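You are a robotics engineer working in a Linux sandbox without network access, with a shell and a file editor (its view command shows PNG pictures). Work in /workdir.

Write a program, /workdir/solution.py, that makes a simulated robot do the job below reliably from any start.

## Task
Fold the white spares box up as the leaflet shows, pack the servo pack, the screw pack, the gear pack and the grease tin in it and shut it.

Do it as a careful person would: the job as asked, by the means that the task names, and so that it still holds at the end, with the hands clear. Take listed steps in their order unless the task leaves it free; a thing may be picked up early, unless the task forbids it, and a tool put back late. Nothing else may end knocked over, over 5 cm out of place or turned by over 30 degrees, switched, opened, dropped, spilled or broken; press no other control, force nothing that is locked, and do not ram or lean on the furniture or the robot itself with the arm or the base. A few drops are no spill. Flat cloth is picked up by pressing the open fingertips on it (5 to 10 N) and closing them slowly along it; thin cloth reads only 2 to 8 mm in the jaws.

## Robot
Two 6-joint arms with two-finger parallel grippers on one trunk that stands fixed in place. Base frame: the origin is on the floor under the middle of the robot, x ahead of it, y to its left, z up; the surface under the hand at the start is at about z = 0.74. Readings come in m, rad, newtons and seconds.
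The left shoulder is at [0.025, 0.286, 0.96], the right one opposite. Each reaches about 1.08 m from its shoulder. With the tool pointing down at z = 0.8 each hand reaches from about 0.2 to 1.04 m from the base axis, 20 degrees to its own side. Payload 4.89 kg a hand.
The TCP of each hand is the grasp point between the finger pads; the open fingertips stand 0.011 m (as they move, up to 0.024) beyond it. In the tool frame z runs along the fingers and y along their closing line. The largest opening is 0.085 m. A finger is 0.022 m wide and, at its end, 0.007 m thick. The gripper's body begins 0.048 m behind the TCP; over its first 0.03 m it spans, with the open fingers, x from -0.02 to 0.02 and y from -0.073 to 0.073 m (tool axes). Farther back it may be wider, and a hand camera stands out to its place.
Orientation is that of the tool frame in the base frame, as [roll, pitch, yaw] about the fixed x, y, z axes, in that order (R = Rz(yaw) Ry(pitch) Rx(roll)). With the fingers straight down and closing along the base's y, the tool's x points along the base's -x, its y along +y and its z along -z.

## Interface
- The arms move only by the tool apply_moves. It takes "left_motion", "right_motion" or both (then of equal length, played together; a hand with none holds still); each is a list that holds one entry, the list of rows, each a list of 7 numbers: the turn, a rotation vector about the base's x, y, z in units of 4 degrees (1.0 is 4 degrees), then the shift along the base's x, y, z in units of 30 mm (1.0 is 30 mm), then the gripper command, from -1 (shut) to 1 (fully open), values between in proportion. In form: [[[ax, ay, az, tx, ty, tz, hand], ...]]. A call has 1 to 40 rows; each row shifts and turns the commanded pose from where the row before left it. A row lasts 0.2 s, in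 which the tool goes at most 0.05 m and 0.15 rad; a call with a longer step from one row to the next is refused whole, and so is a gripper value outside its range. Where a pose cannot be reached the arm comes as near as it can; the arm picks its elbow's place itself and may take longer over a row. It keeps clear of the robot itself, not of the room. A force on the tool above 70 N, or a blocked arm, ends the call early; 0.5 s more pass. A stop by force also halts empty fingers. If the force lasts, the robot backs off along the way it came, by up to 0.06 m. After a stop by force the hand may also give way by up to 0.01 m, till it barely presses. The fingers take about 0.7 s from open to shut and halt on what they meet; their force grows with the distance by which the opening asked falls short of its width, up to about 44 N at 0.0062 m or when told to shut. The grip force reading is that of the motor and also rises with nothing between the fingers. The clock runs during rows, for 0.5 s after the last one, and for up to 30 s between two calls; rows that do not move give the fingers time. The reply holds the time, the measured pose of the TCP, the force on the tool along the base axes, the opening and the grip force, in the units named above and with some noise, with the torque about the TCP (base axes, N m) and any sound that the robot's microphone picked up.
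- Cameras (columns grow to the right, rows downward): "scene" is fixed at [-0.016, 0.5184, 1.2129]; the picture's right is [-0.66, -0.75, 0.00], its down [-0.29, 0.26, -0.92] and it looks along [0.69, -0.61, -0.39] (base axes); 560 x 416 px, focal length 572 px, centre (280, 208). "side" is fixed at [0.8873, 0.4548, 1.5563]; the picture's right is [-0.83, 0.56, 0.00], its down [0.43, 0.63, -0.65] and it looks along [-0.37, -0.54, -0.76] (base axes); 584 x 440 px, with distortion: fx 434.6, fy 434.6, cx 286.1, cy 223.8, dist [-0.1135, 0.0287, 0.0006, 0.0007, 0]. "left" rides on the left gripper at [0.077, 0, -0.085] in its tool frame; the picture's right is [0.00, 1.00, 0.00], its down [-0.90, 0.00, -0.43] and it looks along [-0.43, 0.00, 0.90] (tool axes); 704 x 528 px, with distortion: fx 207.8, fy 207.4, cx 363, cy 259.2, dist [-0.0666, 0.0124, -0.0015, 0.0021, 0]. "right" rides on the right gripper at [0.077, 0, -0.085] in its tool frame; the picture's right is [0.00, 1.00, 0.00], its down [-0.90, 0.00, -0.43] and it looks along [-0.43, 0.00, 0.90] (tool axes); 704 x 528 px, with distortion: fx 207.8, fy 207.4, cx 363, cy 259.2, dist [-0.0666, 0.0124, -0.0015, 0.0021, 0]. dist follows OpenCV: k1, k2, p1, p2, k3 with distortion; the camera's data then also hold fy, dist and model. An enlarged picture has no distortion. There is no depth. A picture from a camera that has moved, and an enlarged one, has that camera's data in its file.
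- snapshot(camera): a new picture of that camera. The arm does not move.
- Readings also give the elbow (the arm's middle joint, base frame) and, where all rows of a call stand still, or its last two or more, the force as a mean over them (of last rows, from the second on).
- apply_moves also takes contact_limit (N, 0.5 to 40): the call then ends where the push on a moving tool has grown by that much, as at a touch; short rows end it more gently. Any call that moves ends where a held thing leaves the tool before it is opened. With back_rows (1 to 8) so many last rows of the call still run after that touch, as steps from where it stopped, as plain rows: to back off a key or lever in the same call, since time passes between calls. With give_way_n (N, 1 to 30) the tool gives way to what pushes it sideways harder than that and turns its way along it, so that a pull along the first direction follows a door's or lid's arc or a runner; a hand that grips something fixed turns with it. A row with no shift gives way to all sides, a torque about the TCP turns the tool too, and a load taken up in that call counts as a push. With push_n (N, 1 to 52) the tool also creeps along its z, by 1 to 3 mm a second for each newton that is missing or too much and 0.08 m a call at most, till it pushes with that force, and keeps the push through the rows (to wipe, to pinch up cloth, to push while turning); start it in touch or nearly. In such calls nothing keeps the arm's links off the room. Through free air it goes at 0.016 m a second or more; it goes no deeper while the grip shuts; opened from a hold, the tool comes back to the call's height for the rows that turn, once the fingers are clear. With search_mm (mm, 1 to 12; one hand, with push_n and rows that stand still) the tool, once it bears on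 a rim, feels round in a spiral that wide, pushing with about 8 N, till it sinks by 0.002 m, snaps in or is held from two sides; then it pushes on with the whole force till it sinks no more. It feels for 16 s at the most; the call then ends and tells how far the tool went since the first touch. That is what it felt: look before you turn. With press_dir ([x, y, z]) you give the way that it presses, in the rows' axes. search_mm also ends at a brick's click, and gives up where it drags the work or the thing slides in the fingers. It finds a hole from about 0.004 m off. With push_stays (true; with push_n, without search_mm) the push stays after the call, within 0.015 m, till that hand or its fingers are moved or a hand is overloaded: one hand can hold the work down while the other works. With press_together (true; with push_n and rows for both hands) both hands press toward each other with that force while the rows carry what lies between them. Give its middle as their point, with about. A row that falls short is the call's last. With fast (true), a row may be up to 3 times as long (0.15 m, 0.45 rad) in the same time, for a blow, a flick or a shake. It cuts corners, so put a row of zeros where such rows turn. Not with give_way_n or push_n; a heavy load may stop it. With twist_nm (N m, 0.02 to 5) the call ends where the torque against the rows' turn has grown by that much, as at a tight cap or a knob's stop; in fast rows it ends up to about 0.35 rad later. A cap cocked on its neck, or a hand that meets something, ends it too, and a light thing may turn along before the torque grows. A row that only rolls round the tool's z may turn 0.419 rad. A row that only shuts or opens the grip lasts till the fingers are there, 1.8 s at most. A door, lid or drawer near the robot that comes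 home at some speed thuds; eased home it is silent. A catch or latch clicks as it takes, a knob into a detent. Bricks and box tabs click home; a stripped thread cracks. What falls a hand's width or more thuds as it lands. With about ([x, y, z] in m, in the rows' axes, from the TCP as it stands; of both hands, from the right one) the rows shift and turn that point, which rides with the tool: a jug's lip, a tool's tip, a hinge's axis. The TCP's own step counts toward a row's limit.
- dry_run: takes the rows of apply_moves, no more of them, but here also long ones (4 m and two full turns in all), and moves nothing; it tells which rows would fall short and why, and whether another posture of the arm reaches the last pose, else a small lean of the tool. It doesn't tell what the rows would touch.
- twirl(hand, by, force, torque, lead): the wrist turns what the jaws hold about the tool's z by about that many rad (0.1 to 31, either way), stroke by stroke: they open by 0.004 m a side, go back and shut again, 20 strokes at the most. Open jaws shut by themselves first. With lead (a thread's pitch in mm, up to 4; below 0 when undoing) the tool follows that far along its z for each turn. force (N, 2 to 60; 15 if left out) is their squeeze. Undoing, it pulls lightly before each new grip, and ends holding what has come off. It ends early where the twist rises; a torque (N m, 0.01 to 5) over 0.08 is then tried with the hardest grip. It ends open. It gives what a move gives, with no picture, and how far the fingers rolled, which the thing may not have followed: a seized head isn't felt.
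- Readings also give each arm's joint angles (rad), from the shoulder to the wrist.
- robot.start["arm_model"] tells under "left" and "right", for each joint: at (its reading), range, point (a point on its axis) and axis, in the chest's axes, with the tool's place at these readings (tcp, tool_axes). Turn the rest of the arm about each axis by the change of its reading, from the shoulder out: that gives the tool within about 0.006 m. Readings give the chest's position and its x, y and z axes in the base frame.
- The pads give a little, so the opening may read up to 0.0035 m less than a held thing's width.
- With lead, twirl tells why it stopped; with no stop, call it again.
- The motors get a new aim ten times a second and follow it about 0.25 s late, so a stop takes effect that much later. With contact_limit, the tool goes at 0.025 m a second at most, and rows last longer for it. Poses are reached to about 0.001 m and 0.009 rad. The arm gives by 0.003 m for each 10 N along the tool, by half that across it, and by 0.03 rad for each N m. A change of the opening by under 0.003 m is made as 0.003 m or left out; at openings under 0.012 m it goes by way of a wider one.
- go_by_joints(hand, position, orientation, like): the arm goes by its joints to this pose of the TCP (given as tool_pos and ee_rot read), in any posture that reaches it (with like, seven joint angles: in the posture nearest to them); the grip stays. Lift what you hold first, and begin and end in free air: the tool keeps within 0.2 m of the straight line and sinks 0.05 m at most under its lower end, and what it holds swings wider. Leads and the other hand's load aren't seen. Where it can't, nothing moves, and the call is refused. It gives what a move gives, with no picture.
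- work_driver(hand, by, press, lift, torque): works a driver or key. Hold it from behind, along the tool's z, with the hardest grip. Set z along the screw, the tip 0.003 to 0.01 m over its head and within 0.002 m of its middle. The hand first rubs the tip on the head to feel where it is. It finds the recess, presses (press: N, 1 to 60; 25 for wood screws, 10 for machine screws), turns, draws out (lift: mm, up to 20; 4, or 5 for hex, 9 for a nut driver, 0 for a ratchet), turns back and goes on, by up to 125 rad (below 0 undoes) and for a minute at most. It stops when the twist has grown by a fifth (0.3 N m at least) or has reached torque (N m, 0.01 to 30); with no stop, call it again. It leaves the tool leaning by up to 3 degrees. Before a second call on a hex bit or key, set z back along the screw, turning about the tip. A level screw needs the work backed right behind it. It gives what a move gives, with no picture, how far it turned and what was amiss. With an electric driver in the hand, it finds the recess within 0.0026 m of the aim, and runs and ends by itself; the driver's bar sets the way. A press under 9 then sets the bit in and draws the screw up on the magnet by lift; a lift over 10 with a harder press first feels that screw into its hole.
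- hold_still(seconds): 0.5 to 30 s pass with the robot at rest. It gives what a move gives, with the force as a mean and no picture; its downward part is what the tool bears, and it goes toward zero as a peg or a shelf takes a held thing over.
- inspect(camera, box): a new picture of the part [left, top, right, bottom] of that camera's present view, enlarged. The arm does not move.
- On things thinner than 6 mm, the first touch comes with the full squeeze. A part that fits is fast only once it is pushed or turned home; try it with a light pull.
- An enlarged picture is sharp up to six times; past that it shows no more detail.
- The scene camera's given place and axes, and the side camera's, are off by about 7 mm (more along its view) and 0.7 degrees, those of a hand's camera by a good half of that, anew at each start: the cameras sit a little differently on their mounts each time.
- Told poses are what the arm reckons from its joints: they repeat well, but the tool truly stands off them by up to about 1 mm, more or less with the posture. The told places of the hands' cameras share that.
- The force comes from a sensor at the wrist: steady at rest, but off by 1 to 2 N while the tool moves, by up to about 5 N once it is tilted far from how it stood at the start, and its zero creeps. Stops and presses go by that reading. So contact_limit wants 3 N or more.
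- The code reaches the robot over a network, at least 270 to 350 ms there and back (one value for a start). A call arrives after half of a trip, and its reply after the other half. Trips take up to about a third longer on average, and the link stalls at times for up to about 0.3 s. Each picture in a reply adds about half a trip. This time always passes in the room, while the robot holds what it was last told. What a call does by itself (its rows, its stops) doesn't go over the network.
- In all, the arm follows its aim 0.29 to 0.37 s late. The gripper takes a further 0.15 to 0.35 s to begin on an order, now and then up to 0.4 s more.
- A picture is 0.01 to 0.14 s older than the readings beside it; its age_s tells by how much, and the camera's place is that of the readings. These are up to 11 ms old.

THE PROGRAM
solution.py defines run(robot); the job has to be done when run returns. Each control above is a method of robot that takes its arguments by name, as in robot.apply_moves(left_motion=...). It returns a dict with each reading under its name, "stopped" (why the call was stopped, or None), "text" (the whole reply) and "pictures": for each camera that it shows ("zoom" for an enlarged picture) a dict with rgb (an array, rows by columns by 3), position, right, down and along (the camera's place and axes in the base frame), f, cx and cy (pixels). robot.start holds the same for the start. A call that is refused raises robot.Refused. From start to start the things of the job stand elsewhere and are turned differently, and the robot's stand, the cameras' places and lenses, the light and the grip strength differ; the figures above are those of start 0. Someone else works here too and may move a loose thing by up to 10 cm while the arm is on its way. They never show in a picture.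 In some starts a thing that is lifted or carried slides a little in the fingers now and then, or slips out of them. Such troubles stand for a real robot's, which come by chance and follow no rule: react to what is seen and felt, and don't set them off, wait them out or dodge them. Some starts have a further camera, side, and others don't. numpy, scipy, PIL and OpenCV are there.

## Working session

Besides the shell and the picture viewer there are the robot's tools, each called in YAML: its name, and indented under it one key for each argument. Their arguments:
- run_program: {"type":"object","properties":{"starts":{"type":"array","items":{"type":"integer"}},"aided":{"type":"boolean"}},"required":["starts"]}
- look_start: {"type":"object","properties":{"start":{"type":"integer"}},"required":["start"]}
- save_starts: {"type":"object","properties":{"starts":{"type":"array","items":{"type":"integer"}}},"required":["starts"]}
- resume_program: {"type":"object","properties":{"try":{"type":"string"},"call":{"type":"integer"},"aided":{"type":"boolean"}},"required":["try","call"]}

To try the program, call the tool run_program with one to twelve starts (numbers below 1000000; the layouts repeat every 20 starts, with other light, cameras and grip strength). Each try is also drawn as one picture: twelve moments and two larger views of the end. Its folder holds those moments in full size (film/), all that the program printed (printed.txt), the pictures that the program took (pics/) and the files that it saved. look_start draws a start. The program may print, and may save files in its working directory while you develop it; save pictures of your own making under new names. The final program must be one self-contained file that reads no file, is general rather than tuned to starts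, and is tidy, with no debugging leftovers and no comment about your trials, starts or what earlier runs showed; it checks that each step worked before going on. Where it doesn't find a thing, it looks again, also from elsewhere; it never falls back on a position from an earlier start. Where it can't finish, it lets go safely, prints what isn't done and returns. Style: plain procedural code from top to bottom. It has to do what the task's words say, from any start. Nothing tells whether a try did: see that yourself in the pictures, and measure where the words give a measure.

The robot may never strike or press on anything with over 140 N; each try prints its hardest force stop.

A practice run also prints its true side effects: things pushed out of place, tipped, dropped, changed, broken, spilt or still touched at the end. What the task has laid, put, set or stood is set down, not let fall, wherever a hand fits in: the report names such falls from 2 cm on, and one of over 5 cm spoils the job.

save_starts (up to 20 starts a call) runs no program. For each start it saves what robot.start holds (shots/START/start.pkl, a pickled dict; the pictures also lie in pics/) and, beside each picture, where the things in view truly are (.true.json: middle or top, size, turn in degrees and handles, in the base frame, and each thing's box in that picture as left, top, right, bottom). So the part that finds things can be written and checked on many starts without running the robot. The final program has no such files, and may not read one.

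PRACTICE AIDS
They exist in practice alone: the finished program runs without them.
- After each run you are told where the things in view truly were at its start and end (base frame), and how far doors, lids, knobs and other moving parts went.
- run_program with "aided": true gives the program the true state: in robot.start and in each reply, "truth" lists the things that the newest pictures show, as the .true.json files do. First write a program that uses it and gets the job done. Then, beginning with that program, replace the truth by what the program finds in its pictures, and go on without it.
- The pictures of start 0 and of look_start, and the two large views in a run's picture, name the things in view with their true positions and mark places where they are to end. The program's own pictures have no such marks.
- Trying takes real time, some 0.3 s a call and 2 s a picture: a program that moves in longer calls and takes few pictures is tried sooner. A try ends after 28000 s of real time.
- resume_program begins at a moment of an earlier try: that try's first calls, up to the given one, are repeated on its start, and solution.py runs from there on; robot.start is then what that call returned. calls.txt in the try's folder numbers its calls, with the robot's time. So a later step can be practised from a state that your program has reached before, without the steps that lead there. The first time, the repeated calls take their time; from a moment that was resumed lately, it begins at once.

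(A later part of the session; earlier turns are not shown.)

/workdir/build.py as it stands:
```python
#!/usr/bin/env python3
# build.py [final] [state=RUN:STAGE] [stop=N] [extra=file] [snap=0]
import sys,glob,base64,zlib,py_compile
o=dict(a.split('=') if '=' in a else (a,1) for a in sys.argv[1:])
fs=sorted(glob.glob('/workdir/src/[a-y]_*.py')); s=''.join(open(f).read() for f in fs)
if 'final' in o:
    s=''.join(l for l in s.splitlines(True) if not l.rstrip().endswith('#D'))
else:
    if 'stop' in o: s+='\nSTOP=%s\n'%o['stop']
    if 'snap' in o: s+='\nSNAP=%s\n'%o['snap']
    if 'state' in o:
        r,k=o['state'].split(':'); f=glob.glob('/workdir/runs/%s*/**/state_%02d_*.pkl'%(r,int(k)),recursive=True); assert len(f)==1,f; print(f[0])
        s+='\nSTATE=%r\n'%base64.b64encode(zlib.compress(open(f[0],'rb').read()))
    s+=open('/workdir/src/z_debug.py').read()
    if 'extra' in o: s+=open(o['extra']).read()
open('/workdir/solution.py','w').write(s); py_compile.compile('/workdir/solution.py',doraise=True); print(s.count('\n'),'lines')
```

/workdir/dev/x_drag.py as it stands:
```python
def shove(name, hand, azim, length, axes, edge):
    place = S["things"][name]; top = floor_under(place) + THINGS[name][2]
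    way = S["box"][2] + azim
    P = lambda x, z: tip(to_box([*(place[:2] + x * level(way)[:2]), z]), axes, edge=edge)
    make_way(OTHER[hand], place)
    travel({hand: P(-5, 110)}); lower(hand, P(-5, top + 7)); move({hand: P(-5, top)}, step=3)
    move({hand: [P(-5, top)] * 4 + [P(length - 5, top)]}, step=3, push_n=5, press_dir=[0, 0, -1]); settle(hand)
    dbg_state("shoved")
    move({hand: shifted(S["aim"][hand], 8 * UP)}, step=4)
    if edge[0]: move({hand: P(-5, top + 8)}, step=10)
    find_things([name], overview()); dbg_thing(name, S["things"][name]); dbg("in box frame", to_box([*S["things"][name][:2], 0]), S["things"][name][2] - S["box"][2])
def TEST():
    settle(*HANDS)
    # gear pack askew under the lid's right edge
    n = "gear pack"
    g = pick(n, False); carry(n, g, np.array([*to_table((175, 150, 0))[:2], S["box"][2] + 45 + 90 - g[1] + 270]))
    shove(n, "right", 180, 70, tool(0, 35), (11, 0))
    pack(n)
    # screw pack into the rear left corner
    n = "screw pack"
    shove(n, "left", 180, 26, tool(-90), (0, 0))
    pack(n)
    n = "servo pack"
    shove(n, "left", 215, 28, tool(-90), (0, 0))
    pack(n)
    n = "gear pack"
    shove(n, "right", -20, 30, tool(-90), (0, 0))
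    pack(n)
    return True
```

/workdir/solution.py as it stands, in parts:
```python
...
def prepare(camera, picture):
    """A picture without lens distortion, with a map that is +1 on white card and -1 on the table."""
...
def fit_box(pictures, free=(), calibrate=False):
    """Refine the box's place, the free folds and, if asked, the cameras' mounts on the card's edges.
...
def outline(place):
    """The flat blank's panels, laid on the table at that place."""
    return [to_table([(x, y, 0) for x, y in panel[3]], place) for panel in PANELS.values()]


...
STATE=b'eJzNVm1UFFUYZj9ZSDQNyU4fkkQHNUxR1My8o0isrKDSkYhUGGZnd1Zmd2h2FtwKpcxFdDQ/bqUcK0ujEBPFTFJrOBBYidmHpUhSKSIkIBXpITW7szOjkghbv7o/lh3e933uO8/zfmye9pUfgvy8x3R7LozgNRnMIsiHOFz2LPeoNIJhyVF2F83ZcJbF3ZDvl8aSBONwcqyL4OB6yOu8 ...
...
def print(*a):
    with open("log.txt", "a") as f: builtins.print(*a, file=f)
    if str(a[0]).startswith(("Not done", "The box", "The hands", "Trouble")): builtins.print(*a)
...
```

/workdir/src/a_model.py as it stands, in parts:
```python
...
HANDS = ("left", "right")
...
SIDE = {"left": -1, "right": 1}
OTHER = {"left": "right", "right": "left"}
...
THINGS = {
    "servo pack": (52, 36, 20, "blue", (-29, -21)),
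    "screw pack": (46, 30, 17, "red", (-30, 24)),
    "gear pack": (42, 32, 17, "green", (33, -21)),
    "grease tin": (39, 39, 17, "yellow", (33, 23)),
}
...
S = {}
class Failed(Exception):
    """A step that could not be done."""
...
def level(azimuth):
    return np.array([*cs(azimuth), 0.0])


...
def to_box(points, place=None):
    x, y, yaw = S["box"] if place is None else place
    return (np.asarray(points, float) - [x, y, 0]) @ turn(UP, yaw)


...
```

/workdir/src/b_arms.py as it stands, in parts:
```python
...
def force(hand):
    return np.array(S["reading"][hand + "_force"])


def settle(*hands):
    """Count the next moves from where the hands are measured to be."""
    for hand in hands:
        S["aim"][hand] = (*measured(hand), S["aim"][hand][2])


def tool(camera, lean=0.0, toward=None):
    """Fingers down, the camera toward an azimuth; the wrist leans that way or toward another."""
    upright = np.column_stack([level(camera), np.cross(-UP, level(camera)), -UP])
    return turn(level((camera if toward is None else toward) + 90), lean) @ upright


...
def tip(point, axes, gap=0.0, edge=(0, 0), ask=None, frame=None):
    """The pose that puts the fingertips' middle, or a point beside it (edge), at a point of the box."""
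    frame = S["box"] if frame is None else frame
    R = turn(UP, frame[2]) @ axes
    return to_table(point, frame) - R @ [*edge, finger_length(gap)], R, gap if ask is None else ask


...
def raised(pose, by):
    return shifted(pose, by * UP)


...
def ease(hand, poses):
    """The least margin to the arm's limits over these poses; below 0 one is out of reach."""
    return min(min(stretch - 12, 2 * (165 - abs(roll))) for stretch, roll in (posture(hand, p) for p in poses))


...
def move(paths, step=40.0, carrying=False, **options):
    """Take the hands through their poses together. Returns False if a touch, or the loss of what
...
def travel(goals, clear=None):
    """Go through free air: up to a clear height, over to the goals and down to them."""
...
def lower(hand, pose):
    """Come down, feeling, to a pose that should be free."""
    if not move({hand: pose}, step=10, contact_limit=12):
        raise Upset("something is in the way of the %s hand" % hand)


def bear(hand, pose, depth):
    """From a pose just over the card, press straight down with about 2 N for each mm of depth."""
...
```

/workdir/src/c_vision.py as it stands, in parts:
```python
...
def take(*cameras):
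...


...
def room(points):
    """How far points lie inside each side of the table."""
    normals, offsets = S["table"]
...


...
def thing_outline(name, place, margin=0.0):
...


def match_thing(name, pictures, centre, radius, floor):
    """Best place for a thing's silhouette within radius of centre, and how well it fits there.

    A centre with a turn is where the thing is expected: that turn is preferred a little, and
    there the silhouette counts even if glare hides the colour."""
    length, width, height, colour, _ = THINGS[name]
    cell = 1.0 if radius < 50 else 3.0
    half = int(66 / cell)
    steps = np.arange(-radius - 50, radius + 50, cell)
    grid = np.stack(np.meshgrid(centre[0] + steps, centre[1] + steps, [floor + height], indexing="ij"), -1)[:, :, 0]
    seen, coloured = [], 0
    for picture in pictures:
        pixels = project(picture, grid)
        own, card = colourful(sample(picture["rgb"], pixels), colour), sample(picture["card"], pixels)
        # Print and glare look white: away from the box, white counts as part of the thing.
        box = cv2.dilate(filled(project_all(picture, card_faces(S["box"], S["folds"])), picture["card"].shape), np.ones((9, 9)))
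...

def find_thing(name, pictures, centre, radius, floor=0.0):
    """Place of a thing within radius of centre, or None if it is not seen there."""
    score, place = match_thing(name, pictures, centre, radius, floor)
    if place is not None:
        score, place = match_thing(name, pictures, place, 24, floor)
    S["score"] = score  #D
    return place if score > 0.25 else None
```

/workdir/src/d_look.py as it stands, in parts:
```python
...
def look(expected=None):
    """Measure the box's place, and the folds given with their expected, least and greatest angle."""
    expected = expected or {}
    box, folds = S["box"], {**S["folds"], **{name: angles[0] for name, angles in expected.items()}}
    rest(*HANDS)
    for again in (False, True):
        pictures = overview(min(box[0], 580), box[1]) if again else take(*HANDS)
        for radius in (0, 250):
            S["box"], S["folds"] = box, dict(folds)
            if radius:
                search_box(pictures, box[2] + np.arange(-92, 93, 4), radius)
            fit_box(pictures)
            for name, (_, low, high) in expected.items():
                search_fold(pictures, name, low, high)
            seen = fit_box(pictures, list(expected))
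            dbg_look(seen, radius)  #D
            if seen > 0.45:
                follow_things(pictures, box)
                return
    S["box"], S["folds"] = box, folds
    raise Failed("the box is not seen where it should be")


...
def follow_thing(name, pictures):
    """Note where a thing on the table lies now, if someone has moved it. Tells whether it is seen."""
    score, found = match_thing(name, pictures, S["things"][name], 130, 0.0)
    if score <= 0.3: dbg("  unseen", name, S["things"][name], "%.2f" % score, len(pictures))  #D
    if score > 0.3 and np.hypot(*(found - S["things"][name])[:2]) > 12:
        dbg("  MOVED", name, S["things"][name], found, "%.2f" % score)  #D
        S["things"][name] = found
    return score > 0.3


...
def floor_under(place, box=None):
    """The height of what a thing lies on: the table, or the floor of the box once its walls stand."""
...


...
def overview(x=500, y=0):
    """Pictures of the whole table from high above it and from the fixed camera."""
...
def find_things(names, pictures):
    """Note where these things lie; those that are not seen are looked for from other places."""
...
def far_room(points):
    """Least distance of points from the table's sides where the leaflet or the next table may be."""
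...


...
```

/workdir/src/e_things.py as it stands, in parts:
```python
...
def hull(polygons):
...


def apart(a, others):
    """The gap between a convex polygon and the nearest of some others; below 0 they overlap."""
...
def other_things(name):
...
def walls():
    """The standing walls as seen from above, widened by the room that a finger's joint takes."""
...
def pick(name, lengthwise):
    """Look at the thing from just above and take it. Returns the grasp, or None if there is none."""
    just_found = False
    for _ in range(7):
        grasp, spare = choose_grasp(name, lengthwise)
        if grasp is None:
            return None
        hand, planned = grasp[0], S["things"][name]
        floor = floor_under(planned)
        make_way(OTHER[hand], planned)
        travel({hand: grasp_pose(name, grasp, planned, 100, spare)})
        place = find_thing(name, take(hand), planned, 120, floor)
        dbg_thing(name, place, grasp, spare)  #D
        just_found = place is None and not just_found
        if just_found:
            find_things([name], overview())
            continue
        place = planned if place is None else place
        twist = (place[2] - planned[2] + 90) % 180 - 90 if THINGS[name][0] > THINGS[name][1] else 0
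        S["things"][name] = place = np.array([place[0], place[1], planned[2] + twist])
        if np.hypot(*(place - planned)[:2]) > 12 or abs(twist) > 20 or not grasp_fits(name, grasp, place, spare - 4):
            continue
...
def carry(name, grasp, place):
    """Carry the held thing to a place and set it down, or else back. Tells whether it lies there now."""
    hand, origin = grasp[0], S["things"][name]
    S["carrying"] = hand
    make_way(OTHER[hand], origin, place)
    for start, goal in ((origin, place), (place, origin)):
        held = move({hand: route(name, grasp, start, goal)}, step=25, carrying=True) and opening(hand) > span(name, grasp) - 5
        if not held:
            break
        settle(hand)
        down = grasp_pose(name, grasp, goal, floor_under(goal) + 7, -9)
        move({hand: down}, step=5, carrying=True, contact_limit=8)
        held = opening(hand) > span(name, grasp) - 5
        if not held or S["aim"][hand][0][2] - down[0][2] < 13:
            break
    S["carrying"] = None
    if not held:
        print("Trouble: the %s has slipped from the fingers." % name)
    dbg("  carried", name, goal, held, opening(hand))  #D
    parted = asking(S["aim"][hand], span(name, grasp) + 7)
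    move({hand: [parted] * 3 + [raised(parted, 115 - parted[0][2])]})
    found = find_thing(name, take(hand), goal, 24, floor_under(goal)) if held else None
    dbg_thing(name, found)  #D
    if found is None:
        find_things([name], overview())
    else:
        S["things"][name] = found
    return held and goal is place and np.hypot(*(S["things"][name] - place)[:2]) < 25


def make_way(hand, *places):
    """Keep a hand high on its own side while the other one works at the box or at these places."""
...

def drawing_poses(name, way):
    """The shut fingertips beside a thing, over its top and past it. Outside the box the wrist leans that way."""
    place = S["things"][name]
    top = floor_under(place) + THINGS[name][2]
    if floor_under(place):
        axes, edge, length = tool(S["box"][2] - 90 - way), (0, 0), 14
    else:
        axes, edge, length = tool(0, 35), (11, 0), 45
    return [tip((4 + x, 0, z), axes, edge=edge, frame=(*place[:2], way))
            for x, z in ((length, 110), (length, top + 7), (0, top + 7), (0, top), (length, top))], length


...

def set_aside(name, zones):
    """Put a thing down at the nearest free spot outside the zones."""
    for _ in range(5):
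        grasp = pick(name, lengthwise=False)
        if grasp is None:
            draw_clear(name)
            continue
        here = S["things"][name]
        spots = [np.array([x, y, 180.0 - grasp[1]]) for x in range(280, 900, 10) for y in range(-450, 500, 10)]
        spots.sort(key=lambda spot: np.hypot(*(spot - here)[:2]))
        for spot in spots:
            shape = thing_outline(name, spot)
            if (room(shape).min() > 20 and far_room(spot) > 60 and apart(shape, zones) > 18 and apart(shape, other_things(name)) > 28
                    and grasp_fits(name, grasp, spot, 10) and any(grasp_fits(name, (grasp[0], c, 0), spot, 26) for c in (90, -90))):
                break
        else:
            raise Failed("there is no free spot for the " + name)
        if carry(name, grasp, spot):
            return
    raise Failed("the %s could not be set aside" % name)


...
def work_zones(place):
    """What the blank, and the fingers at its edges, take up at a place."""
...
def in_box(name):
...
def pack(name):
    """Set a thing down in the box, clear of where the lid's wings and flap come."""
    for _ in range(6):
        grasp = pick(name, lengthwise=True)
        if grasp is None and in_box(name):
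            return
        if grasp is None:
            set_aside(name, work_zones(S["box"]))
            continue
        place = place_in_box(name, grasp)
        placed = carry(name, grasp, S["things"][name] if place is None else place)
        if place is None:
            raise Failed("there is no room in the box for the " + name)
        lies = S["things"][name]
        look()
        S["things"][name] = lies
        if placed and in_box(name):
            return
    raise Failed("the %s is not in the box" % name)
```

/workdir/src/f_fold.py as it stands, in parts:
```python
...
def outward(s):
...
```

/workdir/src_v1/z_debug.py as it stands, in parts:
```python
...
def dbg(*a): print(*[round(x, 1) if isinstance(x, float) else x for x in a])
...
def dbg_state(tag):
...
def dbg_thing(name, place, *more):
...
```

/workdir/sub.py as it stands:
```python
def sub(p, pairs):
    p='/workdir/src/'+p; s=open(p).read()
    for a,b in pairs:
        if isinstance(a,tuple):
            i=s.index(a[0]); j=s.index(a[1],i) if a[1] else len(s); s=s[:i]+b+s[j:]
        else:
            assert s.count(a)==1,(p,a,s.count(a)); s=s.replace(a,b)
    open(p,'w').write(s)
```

```bash
cd /workdir && python3 - <<'E'
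from sub import sub
sub('c_vision.py',[(('def find_thing(',None),'''def find_thing(name, pictures, centre, radius):
    """Place of a thing within radius of centre, or None if it is not seen there."""
    score, place = match_thing(name, pictures, centre, radius)
    if place is not None:
        score, place = match_thing(name, pictures, place, 24)
    S["score"] = score  #D
    # Against the white card a thing stands out less than against the table.
    return place if place is not None and score > (0.19 if floor_under(place) else 0.25) else None
'''),('def match_thing(name, pictures, centre, radius, floor):','def match_thing(name, pictures, centre, radius):'),
('''    cell = 1.0 if radius < 50 else 3.0
''','''    floor, cell = floor_under(centre), 1.0 if radius < 50 else 3.0
''')])
sub('d_look.py',[('S["things"][name], 130, 0.0)','S["things"][name], 130)')])
sub('e_things.py',[('planned, 120, floor)','planned, 120)'),('goal, 24, floor_under(goal))','goal, 24)'),
(('def drawing_poses(','def set_aside('),'''def drawing_poses(hand, name, way, length):
    """The shut fingertips coming in over a thing, on its top, and drawing it that far toward an azimuth."""
    place = S["things"][name]
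    top = floor_under(place) + THINGS[name][2]
    if floor_under(place):
        axes, edge, room_above = tool(S["box"][2] + outward(SIDE[hand]) - way), (0, 0), 0
    else:
        axes, edge, room_above = tool(0, 35), (11, 0), length
    return [tip((4 + x, 0, z), axes, edge=edge, frame=(*place[:2], way))
            for x, z in ((room_above, 110), (room_above, top + 7), (0, top + 7), (0, top), (length, top))]


def draw_clear(name):
    """Draw a thing that no grasp fits away from the walls, with the fingertips pressed on its top.
    If it lies in the box, the other hand holds the box down."""
    place, options = S["things"][name], []
    length = 14 if floor_under(place) else 45
    for way in S["box"][2] + np.arange(0, 360, 15):
        shape = thing_outline(name, place + length * level(way))
        if room(shape).min() > 10 and far_room(place + 4 * length * level(way)) > 0 and apart(shape, other_things(name)) > 0:
            options += [(apart(shape, walls()) + SIDE[hand] * to_box([*place[:2], 0])[0], hand, way)
                        for hand in HANDS if ease(hand, drawing_poses(hand, name, way, length)) > 0]
    if not options:
        raise Failed("the %s cannot be reached" % name)
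    _, hand, way = max(options)
    above, beside, over, on_top, drawn = drawing_poses(hand, name, way, length)
    make_way(OTHER[hand], place)
    if floor_under(place):
        hold = tip((-62 * SIDE[hand], -58, 57), tool(outward(-SIDE[hand]), 25))
        travel({OTHER[hand]: raised(hold, 6)})
        bear(OTHER[hand], hold, 14)
    travel({hand: above})
    lower(hand, beside)
    lower(hand, over)
    move({hand: on_top}, step=3)
    dbg("  on top", force(hand)); dbg_state("on top")  #D
    move({hand: [on_top] * 4 + [drawn]}, step=3, push_n=5, press_dir=[0, 0, -1])
    settle(hand)
    dbg("  drawn", force(hand), S["aim"][hand][0] - drawn[0]); dbg_state("drawn")  #D
    look()
    find_things([name], take(*HANDS))
    dbg_thing(name, S["things"][name])  #D


'''),
('''        if grasp is None and in_box(name):
            return
        if grasp is None:
            set_aside(name, work_zones(S["box"]))
            continue
''','''        if grasp is None:
            if in_box(name):
                return
            if floor_under(S["things"][name]):
                draw_clear(name)
            else:
                set_aside(name, work_zones(S["box"]))
            continue
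''')])
E
grep -n "find_thing(\|match_thing(" src/*.py
python3 - <<'E'
s=open('/workdir/dev/x_drag.py').read()
s=s.replace('''    make_way(OTHER[hand], place)
''','''    make_way(OTHER[hand], place)
    if floor_under(place):
        hold = tip((-62 * SIDE[hand], -58, 57), tool(outward(-SIDE[hand]), 25)); travel({OTHER[hand]: raised(hold, 6)}); bear(OTHER[hand], hold, 14)
''').replace('    find_things([name], overview());','    look(); find_things([name], overview());')
s=s.replace('"left", 180, 26, tool(-90)','"left", 180, 25, tool(180)').replace('"left", 215, 28, tool(-90)','"left", 212, 26, tool(180)').replace('"right", -20, 30, tool(-90)','"right", -20, 25, tool(0)')
i=s.index('    # gear pack askew'); j=s.index('    # screw pack into')
s=s[:i]+s[j:]
open('/workdir/dev/x_drag2.py','w').write(s.replace('    return True','''    n = "grease tin"
    shove(n, "right", 30, 26, tool(0), (0, 0))
    pack(n)
    return False'''))
E
./build.py state=067_start40:18 extra=dev/x_drag2.py
```

```text
src/c_vision.py:238:def match_thing(name, pictures, centre, radius):
src/c_vision.py:280:def find_thing(name, pictures, centre, radius):
src/c_vision.py:282:    score, place = match_thing(name, pictures, centre, radius)
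src/c_vision.py:284:        score, place = match_thing(name, pictures, place, 24)
src/d_look.py:48:    score, found = match_thing(name, pictures, S["things"][name], 130)
src/d_look.py:119:            S["things"][name] = find_thing(name, pictures, (650, 50), 500)
src/e_things.py:99:        place = find_thing(name, take(hand), planned, 120)
src/e_things.py:161:    found = find_thing(name, take(hand), goal, 24) if held else None
/workdir/runs/067_start40/state_18_286.pkl
1820 lines
```

resume_program:
  try: "067_start40"
  call: 286
  aided: true

```text
start 40: the program ran to its end; ended at 1259 s after 214 calls; force stops 0; side effects: none; picture: runs/076_start40/film.png
truly, at the start (base frame, m): white spares box middle [0.602, -0.045, 0.741], turned -77.0 degrees; servo pack middle [0.571, 0.236, 0.75], turned 169.0 degrees; white spares box inside top [0.604, -0.045, 0.743], turned -77.0 degrees; screw pack middle [0.513, -0.335, 0.748], turned -43.0 degrees; gear pack middle [0.662, 0.191, 0.748], turned -58.0 degrees; grease tin middle [0.788, -0.201, 0.748], turned -176.0 degrees; white spares box left side middle [0.577, 0.059, 0.741], turned to -0.0 degrees (shut 90.0, open 0.0); white spares box left front ear middle [0.492, 0.039, 0.741], turned to -0.0 degrees (shut 90.0, open 0.0); white spares box right front ear middle [0.542, -0.17, 0.741], turned to -0.0 degrees (shut 90.0, open 0.0); white spares box left back ear middle [0.661, 0.079, 0.741], turned to 0.0 degrees (shut 90.0, open 0.0); ring bearing middle [0.55, -0.485, 0.745], turned -90.0 degrees; white spares box right side middle [0.627, -0.149, 0.741], turned to -0.0 degrees (shut 90.0, open 0.0); turntable middle [0.67, -0.515, 0.766], turned -90.0 degrees; white spares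 box left lid wing middle [0.747, 0.088, 0.741], turned to 0.0 degrees (shut 90.0, open 0.0); white spares box front wall middle [0.517, -0.065, 0.741], turned to -0.0 degrees (shut 90.0, open 0.0); base motor middle [0.54, -0.57, 0.755], turned -90.0 degrees
truly, at the end (base frame, m): white spares box middle [0.527, 0.043, 0.741], turned -90.0 degrees; servo pack middle [0.509, 0.074, 0.753], turned 91.0 degrees; white spares box inside top [0.529, 0.043, 0.743], turned -90.0 degrees; screw pack middle [0.551, 0.082, 0.751], turned -90.0 degrees; gear pack middle [0.504, -0.001, 0.751], turned -90.0 degrees; white spares box right back ear middle [0.585, -0.011, 0.767], turned to 89.4 degrees (shut 90.0, open 0.0); white spares box left back ear middle [0.586, 0.095, 0.767], turned to 89.4 degrees (shut 90.0, open 0.0); white spares box right lid wing middle [0.531, -0.035, 0.775], turned to 87.9 degrees (shut 90.0, open 0.0); white spares box left lid wing middle [0.532, 0.12, 0.774], turned to 89.0 degrees (shut 90.0, open 0.0); white spares box right side middle [0.527, -0.039, 0.767], turned to 89.8 degrees (shut 90.0, open 0.0); white spares box left side middle [0.528, 0.124, 0.767], turned to 89.8 degrees (shut 90.0, open 0.0); white spares box lid middle [0.534, 0.043, 0.793], turned to 91.9 degrees (shut 90.0, open 0.0); white spares box back wall middle [0.59, 0.042, 0.767], turned to 87.5 degrees (shut 90.0, open 0.0); white spares box right front ear middle [0.468, -0.009, 0.767], turned to 89.6 degrees (shut 90.0, open 0.0); white spares box wall top middle [0.469, 0.043, 0.792], turned to 94.5 degrees (shut 90.0, open 0.0); white spares box lid flap middle [0.477, 0.043, 0.773], turned to 87.7 degrees (shut 90.0, open 0.0)
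truly, parts that move: white spares box left side turns from 90 (shut) to 0 (open) degrees: -0 at the start, -0 to 89.8 on the way, 89.8 at the end; white spares box left front ear turns from 90 (shut) to 0 (open) degrees: -0 at the start, -0 to -0 on the way, -0 at the end; white spares box right front ear turns from 90 (shut) to 0 (open) degrees: -0 at the start, -0 to 90.7 on the way, 89.6 at the end; white spares box left back ear turns from 90 (shut) to 0 (open) degrees: 0 at the start, 0 to 90 on the way, 89.4 at the end; white spares box right side turns from 90 (shut) to 0 (open) degrees: -0 at the start, -0 to 89.8 on the way, 89.8 at the end; white spares box left lid wing turns from 90 (shut) to 0 (open) degrees: 0 at the start, 0 to 90.6 on the way, 89 at the end; white spares box front wall turns from 90 (shut) to 0 (open) degrees: -0 at the start, -0 to 90.5 on the way, 89.5 at the end; white spares box right lid wing turns from 90 (shut) to 0 (open) degrees: 88.8 at the start, 87.9 to 88.8 on the way, 87.9 at the end
The box is folded, packed and shut.
```

```bash
cd /workdir && d=$(ls -d runs/* | tail -1); echo $d; cut -c1-130 $d/log.txt | sed 's/fw=.*//;s/bw=.*//'
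```

```text
runs/076_start40
bear [ 1.4  1.5 33.9]
#295 shoved box [ 0.  -0.4  0.1] tilt 0 
#300 look [528.4  42.9 -90.2] 0.46  err [-0.4 -0.1  0. ] 
#304  thing screw pack [552.  93.  86.] 0.22 err [0. 3. 4.]
in box frame [-50.1  23.5   0. ] 176.2
bear [-0.7  2.  36.7]
  on top [ 0.1 -0.5  0.5]
#313 on top box [ 0.1 -0.3  0.2] tilt 0 
  drawn [0.5 3.4 6.5] [ 0.7  0.7 -0.6]
#315 drawn box [ 0.1 -0.3  0.2] tilt 0 
#319 look [528.2  42.5 -90. ] 0.49  err [-0.4 -0.1  0. ] 
#325  thing screw pack [552.  78.  84.] 0.21 err [0. 4. 6.]
bear [-0.2  1.6 33.9]
#334 shoved box [-0.2 -0.4  0.2] tilt 0 
#339 look [527.9  42.2 -90.1] 0.51  err [-0.1 -0.1  0.2] 
#343  thing servo pack [495.  94.  90.] 0.28 err [-1. -1.  2.]
in box frame [-51.8 -32.9   0. ] 180.1
bear [ 0.9  3.5 33.2]
  on top [ 0.6 -0.6  0.3]
#352 on top box [ 0.  -0.5  0.3] tilt 0 
  drawn [-0.5  2.2  4.2] [-0.5  0.1 -0.4]
#354 drawn box [ 0.  -0.5  0.3] tilt 0 
#358 look [527.7  41.8 -89.8] 0.48  err [-0.1 -0.1  0. ] 
#360  thing servo pack [501.  82.  92.] 0.34 err [-1. -1.  0.]
bear [ 0.9  1.  36.3]
  on top [ 0.1 -0.4  0.8]
#369 on top box [-0.1 -0.2  0. ] tilt 0 
  drawn [-2.9  2.2  6. ] [-0.1  0.8 -0.4]
#371 drawn box [-0.1 -0.2  0. ] tilt 0 
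#375 look [527.7  41.3 -89.9] 0.49  err [-0.4 -0.2  0.2] 
#377  thing servo pack [510.  73.  92.] 0.28 err [-1.  0.  0.]
bear [ 1.3 -2.3 39.5]
#386 shoved box [-0.6 -0.5 -0.1] tilt 0 
#391 look [527.6  41.7 -90. ] 0.48  err [-0.5 -0.4 -0. ] 
#403  thing gear pack [499. -10.  88.] 0.20 err [1. 0. 3.]
in box frame [ 51.7 -28.7   0. ] 178.0
bear [ 0.9 -2.2 36.5]
  on top [ 0.3 -0.1 -0.3]
#412 on top box [-0.5 -0.4 -0. ] tilt 0 
  drawn [-1.4 -2.2  4.9] [ 0.6 -0.1 -0.3]
#414 drawn box [-0.5 -0.4 -0. ] tilt 0 
#418 look [527.4  42.2 -90. ] 0.49  err [ 0.1 -0.2  0. ] 
#420  thing gear pack [505.  -2.  90.] 0.40 err [0. 1. 1.]
bear [ 0.5 -1.9 39.4]
#429 shoved box [-0.6 -0.3  0. ] tilt 0 
#434 look [527.2  42.4 -90.1] 0.49  err [-0.4 -0.1  0.1] 
#450  thing grease tin [562. -15.   0.] 0.28 err [-1.  4.  5.]
in box frame [57.3 34.9  0. ] 90.1
bear [ 0.1 -3.8 36.7]
  on top [ 0.3  0.1 -0.5]
#459 on top box [-0.8 -0.3  0.1] tilt 0 
  drawn [ 2.2 -1.8  4.9] [ 2.3 -1.  -0.6]
#461 drawn box [-0.8 -0.3  0.1] tilt 0 
#465 look [527.   42.8 -90.3] 0.48  err [-0.3 -0.2  0.3] 
#467  thing grease tin [556.   4.   0.] 0.42 err [-1. -3.  4.]
== stage 18 shut_lid call 467 t 1182.5
  confirm 0.26 [4.5 2.3 0.2]
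#475 57 box [-0.4  0.1 -0.1] tilt 0 
  cover 0.68 [-0.  -0.8 -0.6] 61.1
#480 behind box [ 0.1 -0.4 -0.1] tilt 0 
#482 flap box [ 0.1 -0.4 -0.1] tilt 0 
  in [-3.8  0.7 16.3]
#485 in box [ 0.1 -0.4 -0.1] tilt 0 
#488 held box [ 0.1  0.1 -0.1] tilt 0 
  58 [-2.2  2.4  2.6]
#491 58 box [ 0.1  0.2 -0.2] tilt 0 
  flush [-0.1 -0.5  1.3]
#496 flush box [0.1 0.4 0. ] tilt 0 flap=88 
#499 look [527.8  42.4 -90.5] 0.65  err [-0.3 -0.4  0.2] 
  beyond [0. 0.]
#500 end box [ 0.2  0.4 -0.1] tilt 0 
The box is folded, packed and shut.
```

```bash
cd /workdir && python3 - <<'E'
from sub import sub
sub('e_things.py',[('''    length = 14 if floor_under(place) else 45
''','''    inside = floor_under(place) > 0
    length, shunned = (14, walls()) if inside else (45, [hull(outline(S["box"])), *other_things(name)])
'''),('apart(shape, walls()) + SIDE[hand]','apart(shape, shunned) + SIDE[hand]'),
('''    if floor_under(place):
        hold = tip''','''    if inside:
        hold = tip'''),
('axes, edge, room_above = tool(S','axes, edge, entry = tool(S'),('axes, edge, room_above = tool(0','axes, edge, entry = tool(0'),
('((room_above, 110), (room_above, top + 7)','((entry, 110), (entry, top + 7)')])
E
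./build.py final && cp solution.py final_v2.py
cat > t8.py <<'E'
import pickle,json,glob,sys,numpy as np,cv2
from PIL import Image
import final_v2 as P
S=P.S
def load(f):
    j=json.load(open(f.replace('.png','.json'))); j['rgb']=np.array(Image.open(f).convert('RGB')); return P.prepare(f.split('_')[-1][:-4],j)
rng=np.random.default_rng(0)
for r in ['runs/067_start40','runs/067_start55','runs/069_start125']:
    fs=sorted(glob.glob(r+'/pics/*_left.png')+glob.glob(r+'/pics/*_right.png'),key=lambda f:int(f.split('/')[-1].split('_')[0]))
    calls=[l.split() for l in open(r+'/calls.txt')]
    snaps=[int(c[0]) for c in calls if c[3]=='snapshot']
    allp=sorted([f for f in glob.glob(r+'/pics/*.png') if 'zoom' not in f and not f.split('/')[-1].startswith('000')],key=lambda f:int(f.split('/')[-1].split('_')[0]))
    for stage in (3,7,9,10,13,15,18):
        f=glob.glob(r+'/state_%02d_*.pkl'%stage)[0]; n=int(f[-7:-4])
        k,st,d=pickle.load(open(f,'rb')); S.update(st)
        i=max(j for j,c in enumerate(snaps) if c<=n); pics=[load(allp[i-1]),load(allp[i])]
        b=S['box'].copy(); f0=dict(S['folds']); wrong=[]
        S['box']=b.copy(); right=P.fit_box(pics)
        for dist in (25,40,70):
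          for az in (0,90,180,270):
            S['box']=b+dist*P.level(az); S['folds']=dict(f0)
            seen=P.fit_box(pics)
            if np.hypot(*(S['box']-b)[:2])>3: wrong.append(seen)
        print(r[-5:],stage,'right %.2f'%right,'wrong max %.2f'%max(wrong),flush=True)
E
python3 t8.py
```

```text
1662 lines
art40 3 right 0.97 wrong max 0.26
art40 7 right 0.91 wrong max 0.22
art40 9 right 0.84 wrong max 0.29
art40 10 right 0.63 wrong max 0.20
art40 13 right 0.83 wrong max 0.35
art40 15 right 0.50 wrong max 0.24
art40 18 right 0.50 wrong max 0.40
art55 3 right 0.93 wrong max 0.23
art55 7 right 0.84 wrong max 0.16
art55 9 right 0.72 wrong max 0.22
art55 10 right 0.48 wrong max 0.09
art55 13 right 0.71 wrong max 0.27
art55 15 right 0.68 wrong max 0.27
art55 18 right 0.70 wrong max 0.26
rt125 3 right 0.94 wrong max 0.25
rt125 7 right 0.87 wrong max 0.22
rt125 9 right 0.90 wrong max 0.28
rt125 10 right 0.67 wrong max 0.22
rt125 13 right 0.87 wrong max 0.34
rt125 15 right 0.53 wrong max 0.43
rt125 18 right 0.53 wrong max 0.41
```

```bash
cd /workdir && cat > t9.py <<'E'
exec(open('t8.py').read().split('rng=')[0])
for r in ['runs/067_start40','runs/067_start55','runs/067_start52','runs/067_start44','runs/069_start125']:
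    calls=[l.split() for l in open(r+'/calls.txt')]
    snaps=[int(c[0]) for c in calls if c[3]=='snapshot']
    allp=sorted([f for f in glob.glob(r+'/pics/*.png') if 'zoom' not in f and not f.split('/')[-1].startswith('000')],key=lambda f:int(f.split('/')[-1].split('_')[0]))
    for stage in (10,14,15,18):
        f=glob.glob(r+'/state_%02d_*.pkl'%stage)[0]; n=int(f[-7:-4])
        k,st,d=pickle.load(open(f,'rb')); S.update(st)
        i=max(j for j,c in enumerate(snaps) if c<=n); pics=[load(allp[i-1]),load(allp[i])]
        b=S['box'].copy(); f0=dict(S['folds']); o=[]
        for upd,free in (({},[]),({('side',1):90,('side',-1):90},[]),({('side',1):90,('side',-1):90,'wall top':88,'inner wall':92},[]),({},['back wall','lid']),({},['back wall','lid','flap',('wing',1),('wing',-1)])):
            S['box']=b.copy(); S['folds']={**f0,**upd}; o.append('%.2f'%P.fit_box(pics,free))
        print(r[-5:],stage,*o,'|',' '.join('%.0f>%.0f'%(f0[k],S['folds'][k]) for k in free),flush=True)
E
python3 t9.py
```

```text
art40 10 0.63 0.61 0.61 0.63 0.63 | 34>34 3>2 0>1 0>-0 0>0
art40 14 0.52 0.51 0.51 0.66 0.68 | 34>34 4>2 46>51 93>93 94>94
art40 15 0.50 0.48 0.48 0.67 0.69 | 34>33 4>3 46>50 93>93 94>94
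art40 18 0.50 0.48 0.48 0.67 0.69 | 34>33 4>3 46>50 93>93 94>94
art55 10 0.48 0.47 0.47 0.48 0.49 | 33>33 7>7 0>1 0>1 0>0
art55 14 0.41 0.39 0.39 0.44 0.51 | 33>32 7>5 44>51 94>93 95>95
art55 15 0.68 0.69 0.69 0.74 0.81 | 33>30 7>7 44>50 94>89 95>93
art55 18 0.70 0.69 0.69 0.76 0.82 | 33>31 7>6 44>51 94>86 95>93
art52 10 0.53 0.50 0.50 0.53 0.53 | 33>33 1>1 0>1 0>0 0>1
art52 14 0.44 0.44 0.44 0.54 0.55 | 33>33 2>0 48>50 93>93 92>92
art52 15 0.59 0.55 0.55 0.58 0.48 | 33>31 2>3 48>47 93>408 92>92
art52 18 0.46 0.45 0.45 0.54 0.57 | 33>33 2>-0 48>51 93>93 92>91
art44 10 0.62 0.61 0.60 0.62 0.62 | 34>34 -0>-0 0>0 0>0 0>0
art44 14 0.48 0.47 0.47 0.59 0.61 | 34>33 2>-0 47>51 92>93 93>93
art44 15 0.52 0.51 0.51 0.63 0.65 | 34>33 2>-0 47>52 92>92 93>93
art44 18 0.66 0.61 0.61 0.71 0.76 | 34>32 2>2 47>52 92>92 93>93
rt125 10 0.67 0.65 0.65 0.67 0.67 | 34>34 -0>-0 0>2 0>0 0>1
rt125 14 0.54 0.52 0.52 0.67 0.75 | 34>33 1>-0 48>51 93>93 94>94
rt125 15 0.53 0.51 0.51 0.69 0.75 | 34>33 1>0 48>51 93>93 94>94
rt125 18 0.53 0.51 0.51 0.68 0.74 | 34>33 1>-0 48>51 93>93 94>94
```

```bash
cd /workdir && python3 - <<'E'
from sub import sub
sub('d_look.py',[('for radius in (0, 250):','for radius, enough in ((0, 0.45), (250, 0.4)):'),('            if seen > 0.45:\n                follow','            if seen > enough:\n                follow')])
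E
./build.py final && cp solution.py final_v2.py && grep -c "dbg\|#D\|STATE" solution.py; python3 - <<'E'
import ast,collections
src=open('/workdir/solution.py').read(); t=ast.parse(src)
names=collections.Counter(n.id for n in ast.walk(t) if isinstance(n,ast.Name) and isinstance(n.ctx,ast.Load))
for f in t.body:
    if isinstance(f,ast.FunctionDef):
        if names[f.name]==0: print('unused fn',f.name)
        st={n.id for n in ast.walk(f) if isinstance(n,ast.Name) and isinstance(n.ctx,ast.Store)}|{a.arg for a in f.args.args}
        ld={n.id for n in ast.walk(f) if isinstance(n,ast.Name) and isinstance(n.ctx,ast.Load)}
        if st-ld-{'_'}: print(f.name,st-ld-{'_'})
E
sed -n '/^def drawing_poses/,/^def clear_zones/p' solution.py
```

```text
1662 lines
0
unused fn run
def drawing_poses(hand, name, way, length):
    """The shut fingertips coming in over a thing, on its top, and drawing it that far toward an azimuth."""
    place = S["things"][name]
    top = floor_under(place) + THINGS[name][2]
    if floor_under(place):
        axes, edge, entry = tool(S["box"][2] + outward(SIDE[hand]) - way), (0, 0), 0
    else:
        axes, edge, entry = tool(0, 35), (11, 0), length
    return [tip((4 + x, 0, z), axes, edge=edge, frame=(*place[:2], way))
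            for x, z in ((entry, 110), (entry, top + 7), (0, top + 7), (0, top), (length, top))]


def draw_clear(name):
    """Draw a thing that no grasp fits away from the walls, with the fingertips pressed on its top.
    If it lies in the box, the other hand holds the box down."""
    place, options = S["things"][name], []
    inside = floor_under(place) > 0
    length, shunned = (14, walls()) if inside else (45, [hull(outline(S["box"])), *other_things(name)])
    for way in S["box"][2] + np.arange(0, 360, 15):
        shape = thing_outline(name, place + length * level(way))
        if room(shape).min() > 10 and far_room(place + 4 * length * level(way)) > 0 and apart(shape, other_things(name)) > 0:
            options += [(apart(shape, shunned) + SIDE[hand] * to_box([*place[:2], 0])[0], hand, way)
                        for hand in HANDS if ease(hand, drawing_poses(hand, name, way, length)) > 0]
    if not options:
        raise Failed("the %s cannot be reached" % name)
    _, hand, way = max(options)
    above, beside, over, on_top, drawn = drawing_poses(hand, name, way, length)
    make_way(OTHER[hand], place)
    if inside:
        hold = tip((-62 * SIDE[hand], -58, 57), tool(outward(-SIDE[hand]), 25))
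        travel({OTHER[hand]: raised(hold, 6)})
        bear(OTHER[hand], hold, 14)
    travel({hand: above})
    lower(hand, beside)
    lower(hand, over)
    move({hand: on_top}, step=3)
    move({hand: [on_top] * 4 + [drawn]}, step=3, push_n=5, press_dir=[0, 0, -1])
    settle(hand)
    look()
    find_things([name], take(*HANDS))


def set_aside(name, zones):
    """Put a thing down at the nearest free spot outside the zones."""
    for _ in range(5):
        grasp = pick(name, lengthwise=False)
        if grasp is None:
            draw_clear(name)
            continue
        here = S["things"][name]
        spots = [np.array([x, y, 180.0 - grasp[1]]) for x in range(280, 900, 10) for y in range(-450, 500, 10)]
        spots.sort(key=lambda spot: np.hypot(*(spot - here)[:2]))
        for spot in spots:
            shape = thing_outline(name, spot)
            if (room(shape).min() > 20 and far_room(spot) > 60 and apart(shape, zones) > 18 and apart(shape, other_things(name)) > 28
                    and grasp_fits(name, grasp, spot, 10) and any(grasp_fits(name, (grasp[0], c, 0), spot, 26) for c in (90, -90))):
                break
        else:
            raise Failed("there is no free spot for the " + name)
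        if carry(name, grasp, spot):
            return
    raise Failed("the %s could not be set aside" % name)


def clear_zones(zones, margin):
```

run_program:
  starts: [140,141,142,143,144,145,146,147,148,149]

```text
start 140: the program ran to its end; ended at 934 s after 338 calls; force stops 0; side effects: none; picture: runs/077_start140/film.png
truly, at the start (base frame, m): white spares box middle [0.602, -0.045, 0.741], turned -77.0 degrees; servo pack middle [0.571, 0.236, 0.75], turned 169.0 degrees; white spares box inside top [0.603, -0.045, 0.743], turned -77.0 degrees; screw pack middle [0.513, -0.336, 0.748], turned -43.0 degrees; gear pack middle [0.662, 0.19, 0.748], turned -58.0 degrees; grease tin middle [0.788, -0.201, 0.748], turned -176.0 degrees; turntable middle [0.67, -0.515, 0.766], turned -90.0 degrees; ring bearing middle [0.55, -0.485, 0.745], turned -90.0 degrees; white spares box left side middle [0.577, 0.059, 0.741], turned to -0.0 degrees (shut 90.0, open 0.0); white spares box left front ear middle [0.492, 0.038, 0.741], turned to -0.0 degrees (shut 90.0, open 0.0); large servo middle [0.725, -0.605, 0.76], turned -90.0 degrees; white spares box left back ear middle [0.661, 0.079, 0.741], turned to 0.0 degrees (shut 90.0, open 0.0); white spares box right side middle [0.627, -0.15, 0.741], turned to -0.0 degrees (shut 90.0, open 0.0); base motor middle [0.54, -0.57, 0.755], turned -90.0 degrees; white spares box right back ear middle [0.711, -0.129, 0.741], turned to 0.0 degrees (shut 90.0, open 0.0); white spares box right front ear middle [0.542, -0.17, 0.741], turned to -0.0 degrees (shut 90.0, open 0.0)
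truly, at the end (base frame, m): white spares box middle [0.522, 0.049, 0.741], turned -88.0 degrees; servo pack middle [0.498, 0.081, 0.753], turned 94.0 degrees; white spares box inside top [0.524, 0.049, 0.743], turned -88.0 degrees; screw pack middle [0.543, 0.08, 0.751], turned -87.0 degrees; gear pack middle [0.502, 0.016, 0.751], turned -89.0 degrees; grease tin middle [0.545, 0.017, 0.751], turned -173.0 degrees; white spares box left back ear middle [0.578, 0.104, 0.767], turned to 89.4 degrees (shut 90.0, open 0.0); white spares box right back ear middle [0.582, -0.002, 0.767], turned to 89.5 degrees (shut 90.0, open 0.0); white spares box right lid wing middle [0.529, -0.029, 0.774], turned to 88.4 degrees (shut 90.0, open 0.0); white spares box left lid wing middle [0.523, 0.126, 0.774], turned to 88.2 degrees (shut 90.0, open 0.0); white spares box right side middle [0.525, -0.033, 0.767], turned to 89.2 degrees (shut 90.0, open 0.0); white spares box left side middle [0.519, 0.131, 0.767], turned to 89.2 degrees (shut 90.0, open 0.0); white spares box lid middle [0.529, 0.049, 0.793], turned to 92.3 degrees (shut 90.0, open 0.0); white spares box back wall middle [0.584, 0.051, 0.767], turned to 87.5 degrees (shut 90.0, open 0.0); white spares box right front ear middle [0.465, -0.006, 0.767], turned to 89.6 degrees (shut 90.0, open 0.0); white spares box left front ear middle [0.461, 0.099, 0.767], turned to 89.6 degrees (shut 90.0, open 0.0)
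truly, parts that move: white spares box left side turns from 90 (shut) to 0 (open) degrees: -0 at the start, -0 to 151.9 on the way, 89.2 at the end; white spares box left front ear turns from 90 (shut) to 0 (open) degrees: -0 at the start, -42.5 to 151.4 on the way, 89.6 at the end; white spares box left back ear turns from 90 (shut) to 0 (open) degrees: 0 at the start, -42.9 to 152.8 on the way, 89.4 at the end; white spares box right side turns from 90 (shut) to 0 (open) degrees: -0 at the start, -0 to 151.1 on the way, 89.2 at the end; white spares box right back ear turns from 90 (shut) to 0 (open) degrees: 0 at the start, -39.6 to 152 on the way, 89.5 at the end; white spares box right front ear turns from 90 (shut) to 0 (open) degrees: -0 at the start, -39.2 to 151.4 on the way, 89.6 at the end; white spares box front wall turns from 90 (shut) to 0 (open) degrees: -0 at the start, -0 to 90.5 on the way, 89.4 at the end; white spares box wall top turns from 90 (shut) to 0 (open) degrees: -0 at the start, -0.1 to 89 on the way, 86.7 at the end
Trouble: the screw pack has slipped from the fingers.
The box is folded, packed and shut.

start 141: the program ran to its end; ended at 985 s after 359 calls; force stops 0; side effects: none; picture: runs/077_start141/film.png
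truly, at the start (base frame, m): white spares box middle [0.705, 0.225, 0.741], turned 162.0 degrees; servo pack middle [0.541, 0.298, 0.75], turned -171.0 degrees; white spares box inside top [0.705, 0.223, 0.743], turned 162.0 degrees; screw pack middle [0.453, -0.213, 0.748], turned -62.0 degrees; gear pack middle [0.473, 0.199, 0.748], turned 27.0 degrees; grease tin middle [0.539, -0.136, 0.748], turned -41.0 degrees; white spares box right front ear middle [0.631, 0.342, 0.741], turned to -0.0 degrees (shut 90.0, open 0.0); white spares box inner wall middle [0.751, 0.362, 0.741], turned to -0.0 degrees (shut 90.0, open 0.0); white spares box wall top middle [0.742, 0.335, 0.741], turned to -0.0 degrees (shut 90.0, open 0.0); white spares box front wall middle [0.733, 0.308, 0.741], turned to -0.0 degrees (shut 90.0, open 0.0); white spares box right side middle [0.604, 0.259, 0.741], turned to -0.0 degrees (shut 90.0, open 0.0); white spares box lid flap middle [0.628, -0.009, 0.741], turned to 0.0 degrees (shut 90.0, open 0.0); white spares box right lid wing middle [0.561, 0.092, 0.741], turned to 0.0 degrees (shut 90.0, open 0.0); white spares box lid middle [0.652, 0.064, 0.741], turned to -0.0 degrees (shut 90.0, open 0.0); white spares box left lid wing middle [0.742, 0.031, 0.741], turned to 0.0 degrees (shut 90.0, open 0.0); white spares box right back ear middle [0.577, 0.176, 0.741], turned to 0.0 degrees (shut 90.0, open 0.0)
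truly, at the end (base frame, m): white spares box middle [0.529, 0.05, 0.741], turned -92.0 degrees; servo pack middle [0.506, 0.084, 0.753], turned 89.0 degrees; white spares box inside top [0.53, 0.05, 0.743], turned -92.0 degrees; screw pack middle [0.552, 0.08, 0.751], turned -92.0 degrees; gear pack middle [0.506, 0.018, 0.751], turned 88.0 degrees; grease tin middle [0.549, 0.017, 0.751], turned -41.0 degrees; white spares box right back ear middle [0.585, -0.005, 0.767], turned to 89.4 degrees (shut 90.0, open 0.0); white spares box left back ear middle [0.589, 0.101, 0.767], turned to 89.4 degrees (shut 90.0, open 0.0); white spares box left lid wing middle [0.535, 0.127, 0.775], turned to 88.2 degrees (shut 90.0, open 0.0); white spares box right lid wing middle [0.53, -0.028, 0.775], turned to 88.3 degrees (shut 90.0, open 0.0); white spares box left side middle [0.531, 0.132, 0.767], turned to 89.2 degrees (shut 90.0, open 0.0); white spares box right side middle [0.526, -0.032, 0.767], turned to 89.2 degrees (shut 90.0, open 0.0); white spares box lid middle [0.536, 0.049, 0.793], turned to 91.8 degrees (shut 90.0, open 0.0); white spares box back wall middle [0.591, 0.048, 0.767], turned to 87.4 degrees (shut 90.0, open 0.0); white spares box left front ear middle [0.472, 0.104, 0.767], turned to 89.6 degrees (shut 90.0, open 0.0); white spares box right front ear middle [0.469, -0.001, 0.767], turned to 89.6 degrees (shut 90.0, open 0.0)
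truly, parts that move: white spares box right front ear turns from 90 (shut) to 0 (open) degrees: -0 at the start, -39.3 to 151.3 on the way, 89.6 at the end; white spares box inner wall turns from 90 (shut) to 0 (open) degrees: -0 at the start, -1.3 to 109.7 on the way, 90.6 at the end; white spares box wall top turns from 90 (shut) to 0 (open) degrees: -0 at the start, -0.6 to 88.9 on the way, 88.6 at the end; white spares box front wall turns from 90 (shut) to 0 (open) degrees: -0 at the start, -0 to 90.5 on the way, 89.4 at the end; white spares box right side turns from 90 (shut) to 0 (open) degrees: -0 at the start, -0 to 151.1 on the way, 89.2 at the end; white spares box lid flap turns from 90 (shut) to 0 (open) degrees: 0 at the start, 0 to 103.6 on the way, 87.8 at the end; white spares box right lid wing turns from 90 (shut) to 0 (open) degrees: 0 at the start, 0 to 121.1 on the way, 88.3 at the end; white spares box lid turns from 90 (shut) to 0 (open) degrees: -0 at the start, -0.1 to 91.8 on the way, 91.8 at the end
The box is folded, packed and shut.

start 142: the program ran to its end; ended at 919 s after 336 calls; force stops 0; side effects: none; picture: runs/077_start142/film.png
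truly, at the start (base frame, m): white spares box middle [0.547, 0.099, 0.741], turned -55.0 degrees; servo pack middle [0.691, 0.345, 0.75], turned 39.0 degrees; white spares box inside top [0.549, 0.1, 0.743], turned -55.0 degrees; screw pack middle [0.48, -0.17, 0.748], turned 67.0 degrees; gear pack middle [0.419, 0.258, 0.748], turned -31.0 degrees; grease tin middle [0.656, -0.195, 0.748], turned 96.0 degrees; white spares box left back ear middle [0.557, 0.237, 0.741], turned to 0.0 degrees (shut 90.0, open 0.0); white spares box left side middle [0.486, 0.187, 0.741], turned to -0.0 degrees (shut 90.0, open 0.0); white spares box left lid wing middle [0.633, 0.277, 0.741], turned to 0.0 degrees (shut 90.0, open 0.0); white spares box left front ear middle [0.414, 0.136, 0.741], turned to -0.0 degrees (shut 90.0, open 0.0); white spares box back wall middle [0.619, 0.15, 0.741], turned to -0.0 degrees (shut 90.0, open 0.0); white spares box right front ear middle [0.538, -0.038, 0.741], turned to -0.0 degrees (shut 90.0, open 0.0); white spares box lid middle [0.686, 0.197, 0.741], turned to -0.0 degrees (shut 90.0, open 0.0); white spares box front wall middle [0.476, 0.049, 0.741], turned to -0.0 degrees (shut 90.0, open 0.0); white spares box right side middle [0.609, 0.012, 0.741], turned to -0.0 degrees (shut 90.0, open 0.0); white spares box wall top middle [0.453, 0.032, 0.741], turned to -0.0 degrees (shut 90.0, open 0.0)
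truly, at the end (base frame, m): white spares box middle [0.519, 0.049, 0.741], turned -89.0 degrees; servo pack middle [0.497, 0.082, 0.753], turned -88.0 degrees; white spares box inside top [0.521, 0.049, 0.743], turned -89.0 degrees; screw pack middle [0.543, 0.08, 0.751], turned 91.0 degrees; gear pack middle [0.498, 0.017, 0.751], turned -89.0 degrees; grease tin middle [0.542, 0.018, 0.751], turned 98.0 degrees; white spares box left back ear middle [0.576, 0.104, 0.767], turned to 89.5 degrees (shut 90.0, open 0.0); white spares box right back ear middle [0.578, -0.003, 0.767], turned to 89.5 degrees (shut 90.0, open 0.0); white spares box right lid wing middle [0.525, -0.028, 0.774], turned to 88.3 degrees (shut 90.0, open 0.0); white spares box left lid wing middle [0.522, 0.127, 0.774], turned to 88.3 degrees (shut 90.0, open 0.0); white spares box right side middle [0.52, -0.033, 0.767], turned to 89.2 degrees (shut 90.0, open 0.0); white spares box left side middle [0.517, 0.131, 0.767], turned to 89.2 degrees (shut 90.0, open 0.0); white spares box lid middle [0.526, 0.049, 0.793], turned to 92.3 degrees (shut 90.0, open 0.0); white spares box back wall middle [0.582, 0.05, 0.767], turned to 87.5 degrees (shut 90.0, open 0.0); white spares box right front ear middle [0.462, -0.004, 0.767], turned to 89.6 degrees (shut 90.0, open 0.0); white spares box left front ear middle [0.459, 0.101, 0.767], turned to 89.6 degrees (shut 90.0, open 0.0)
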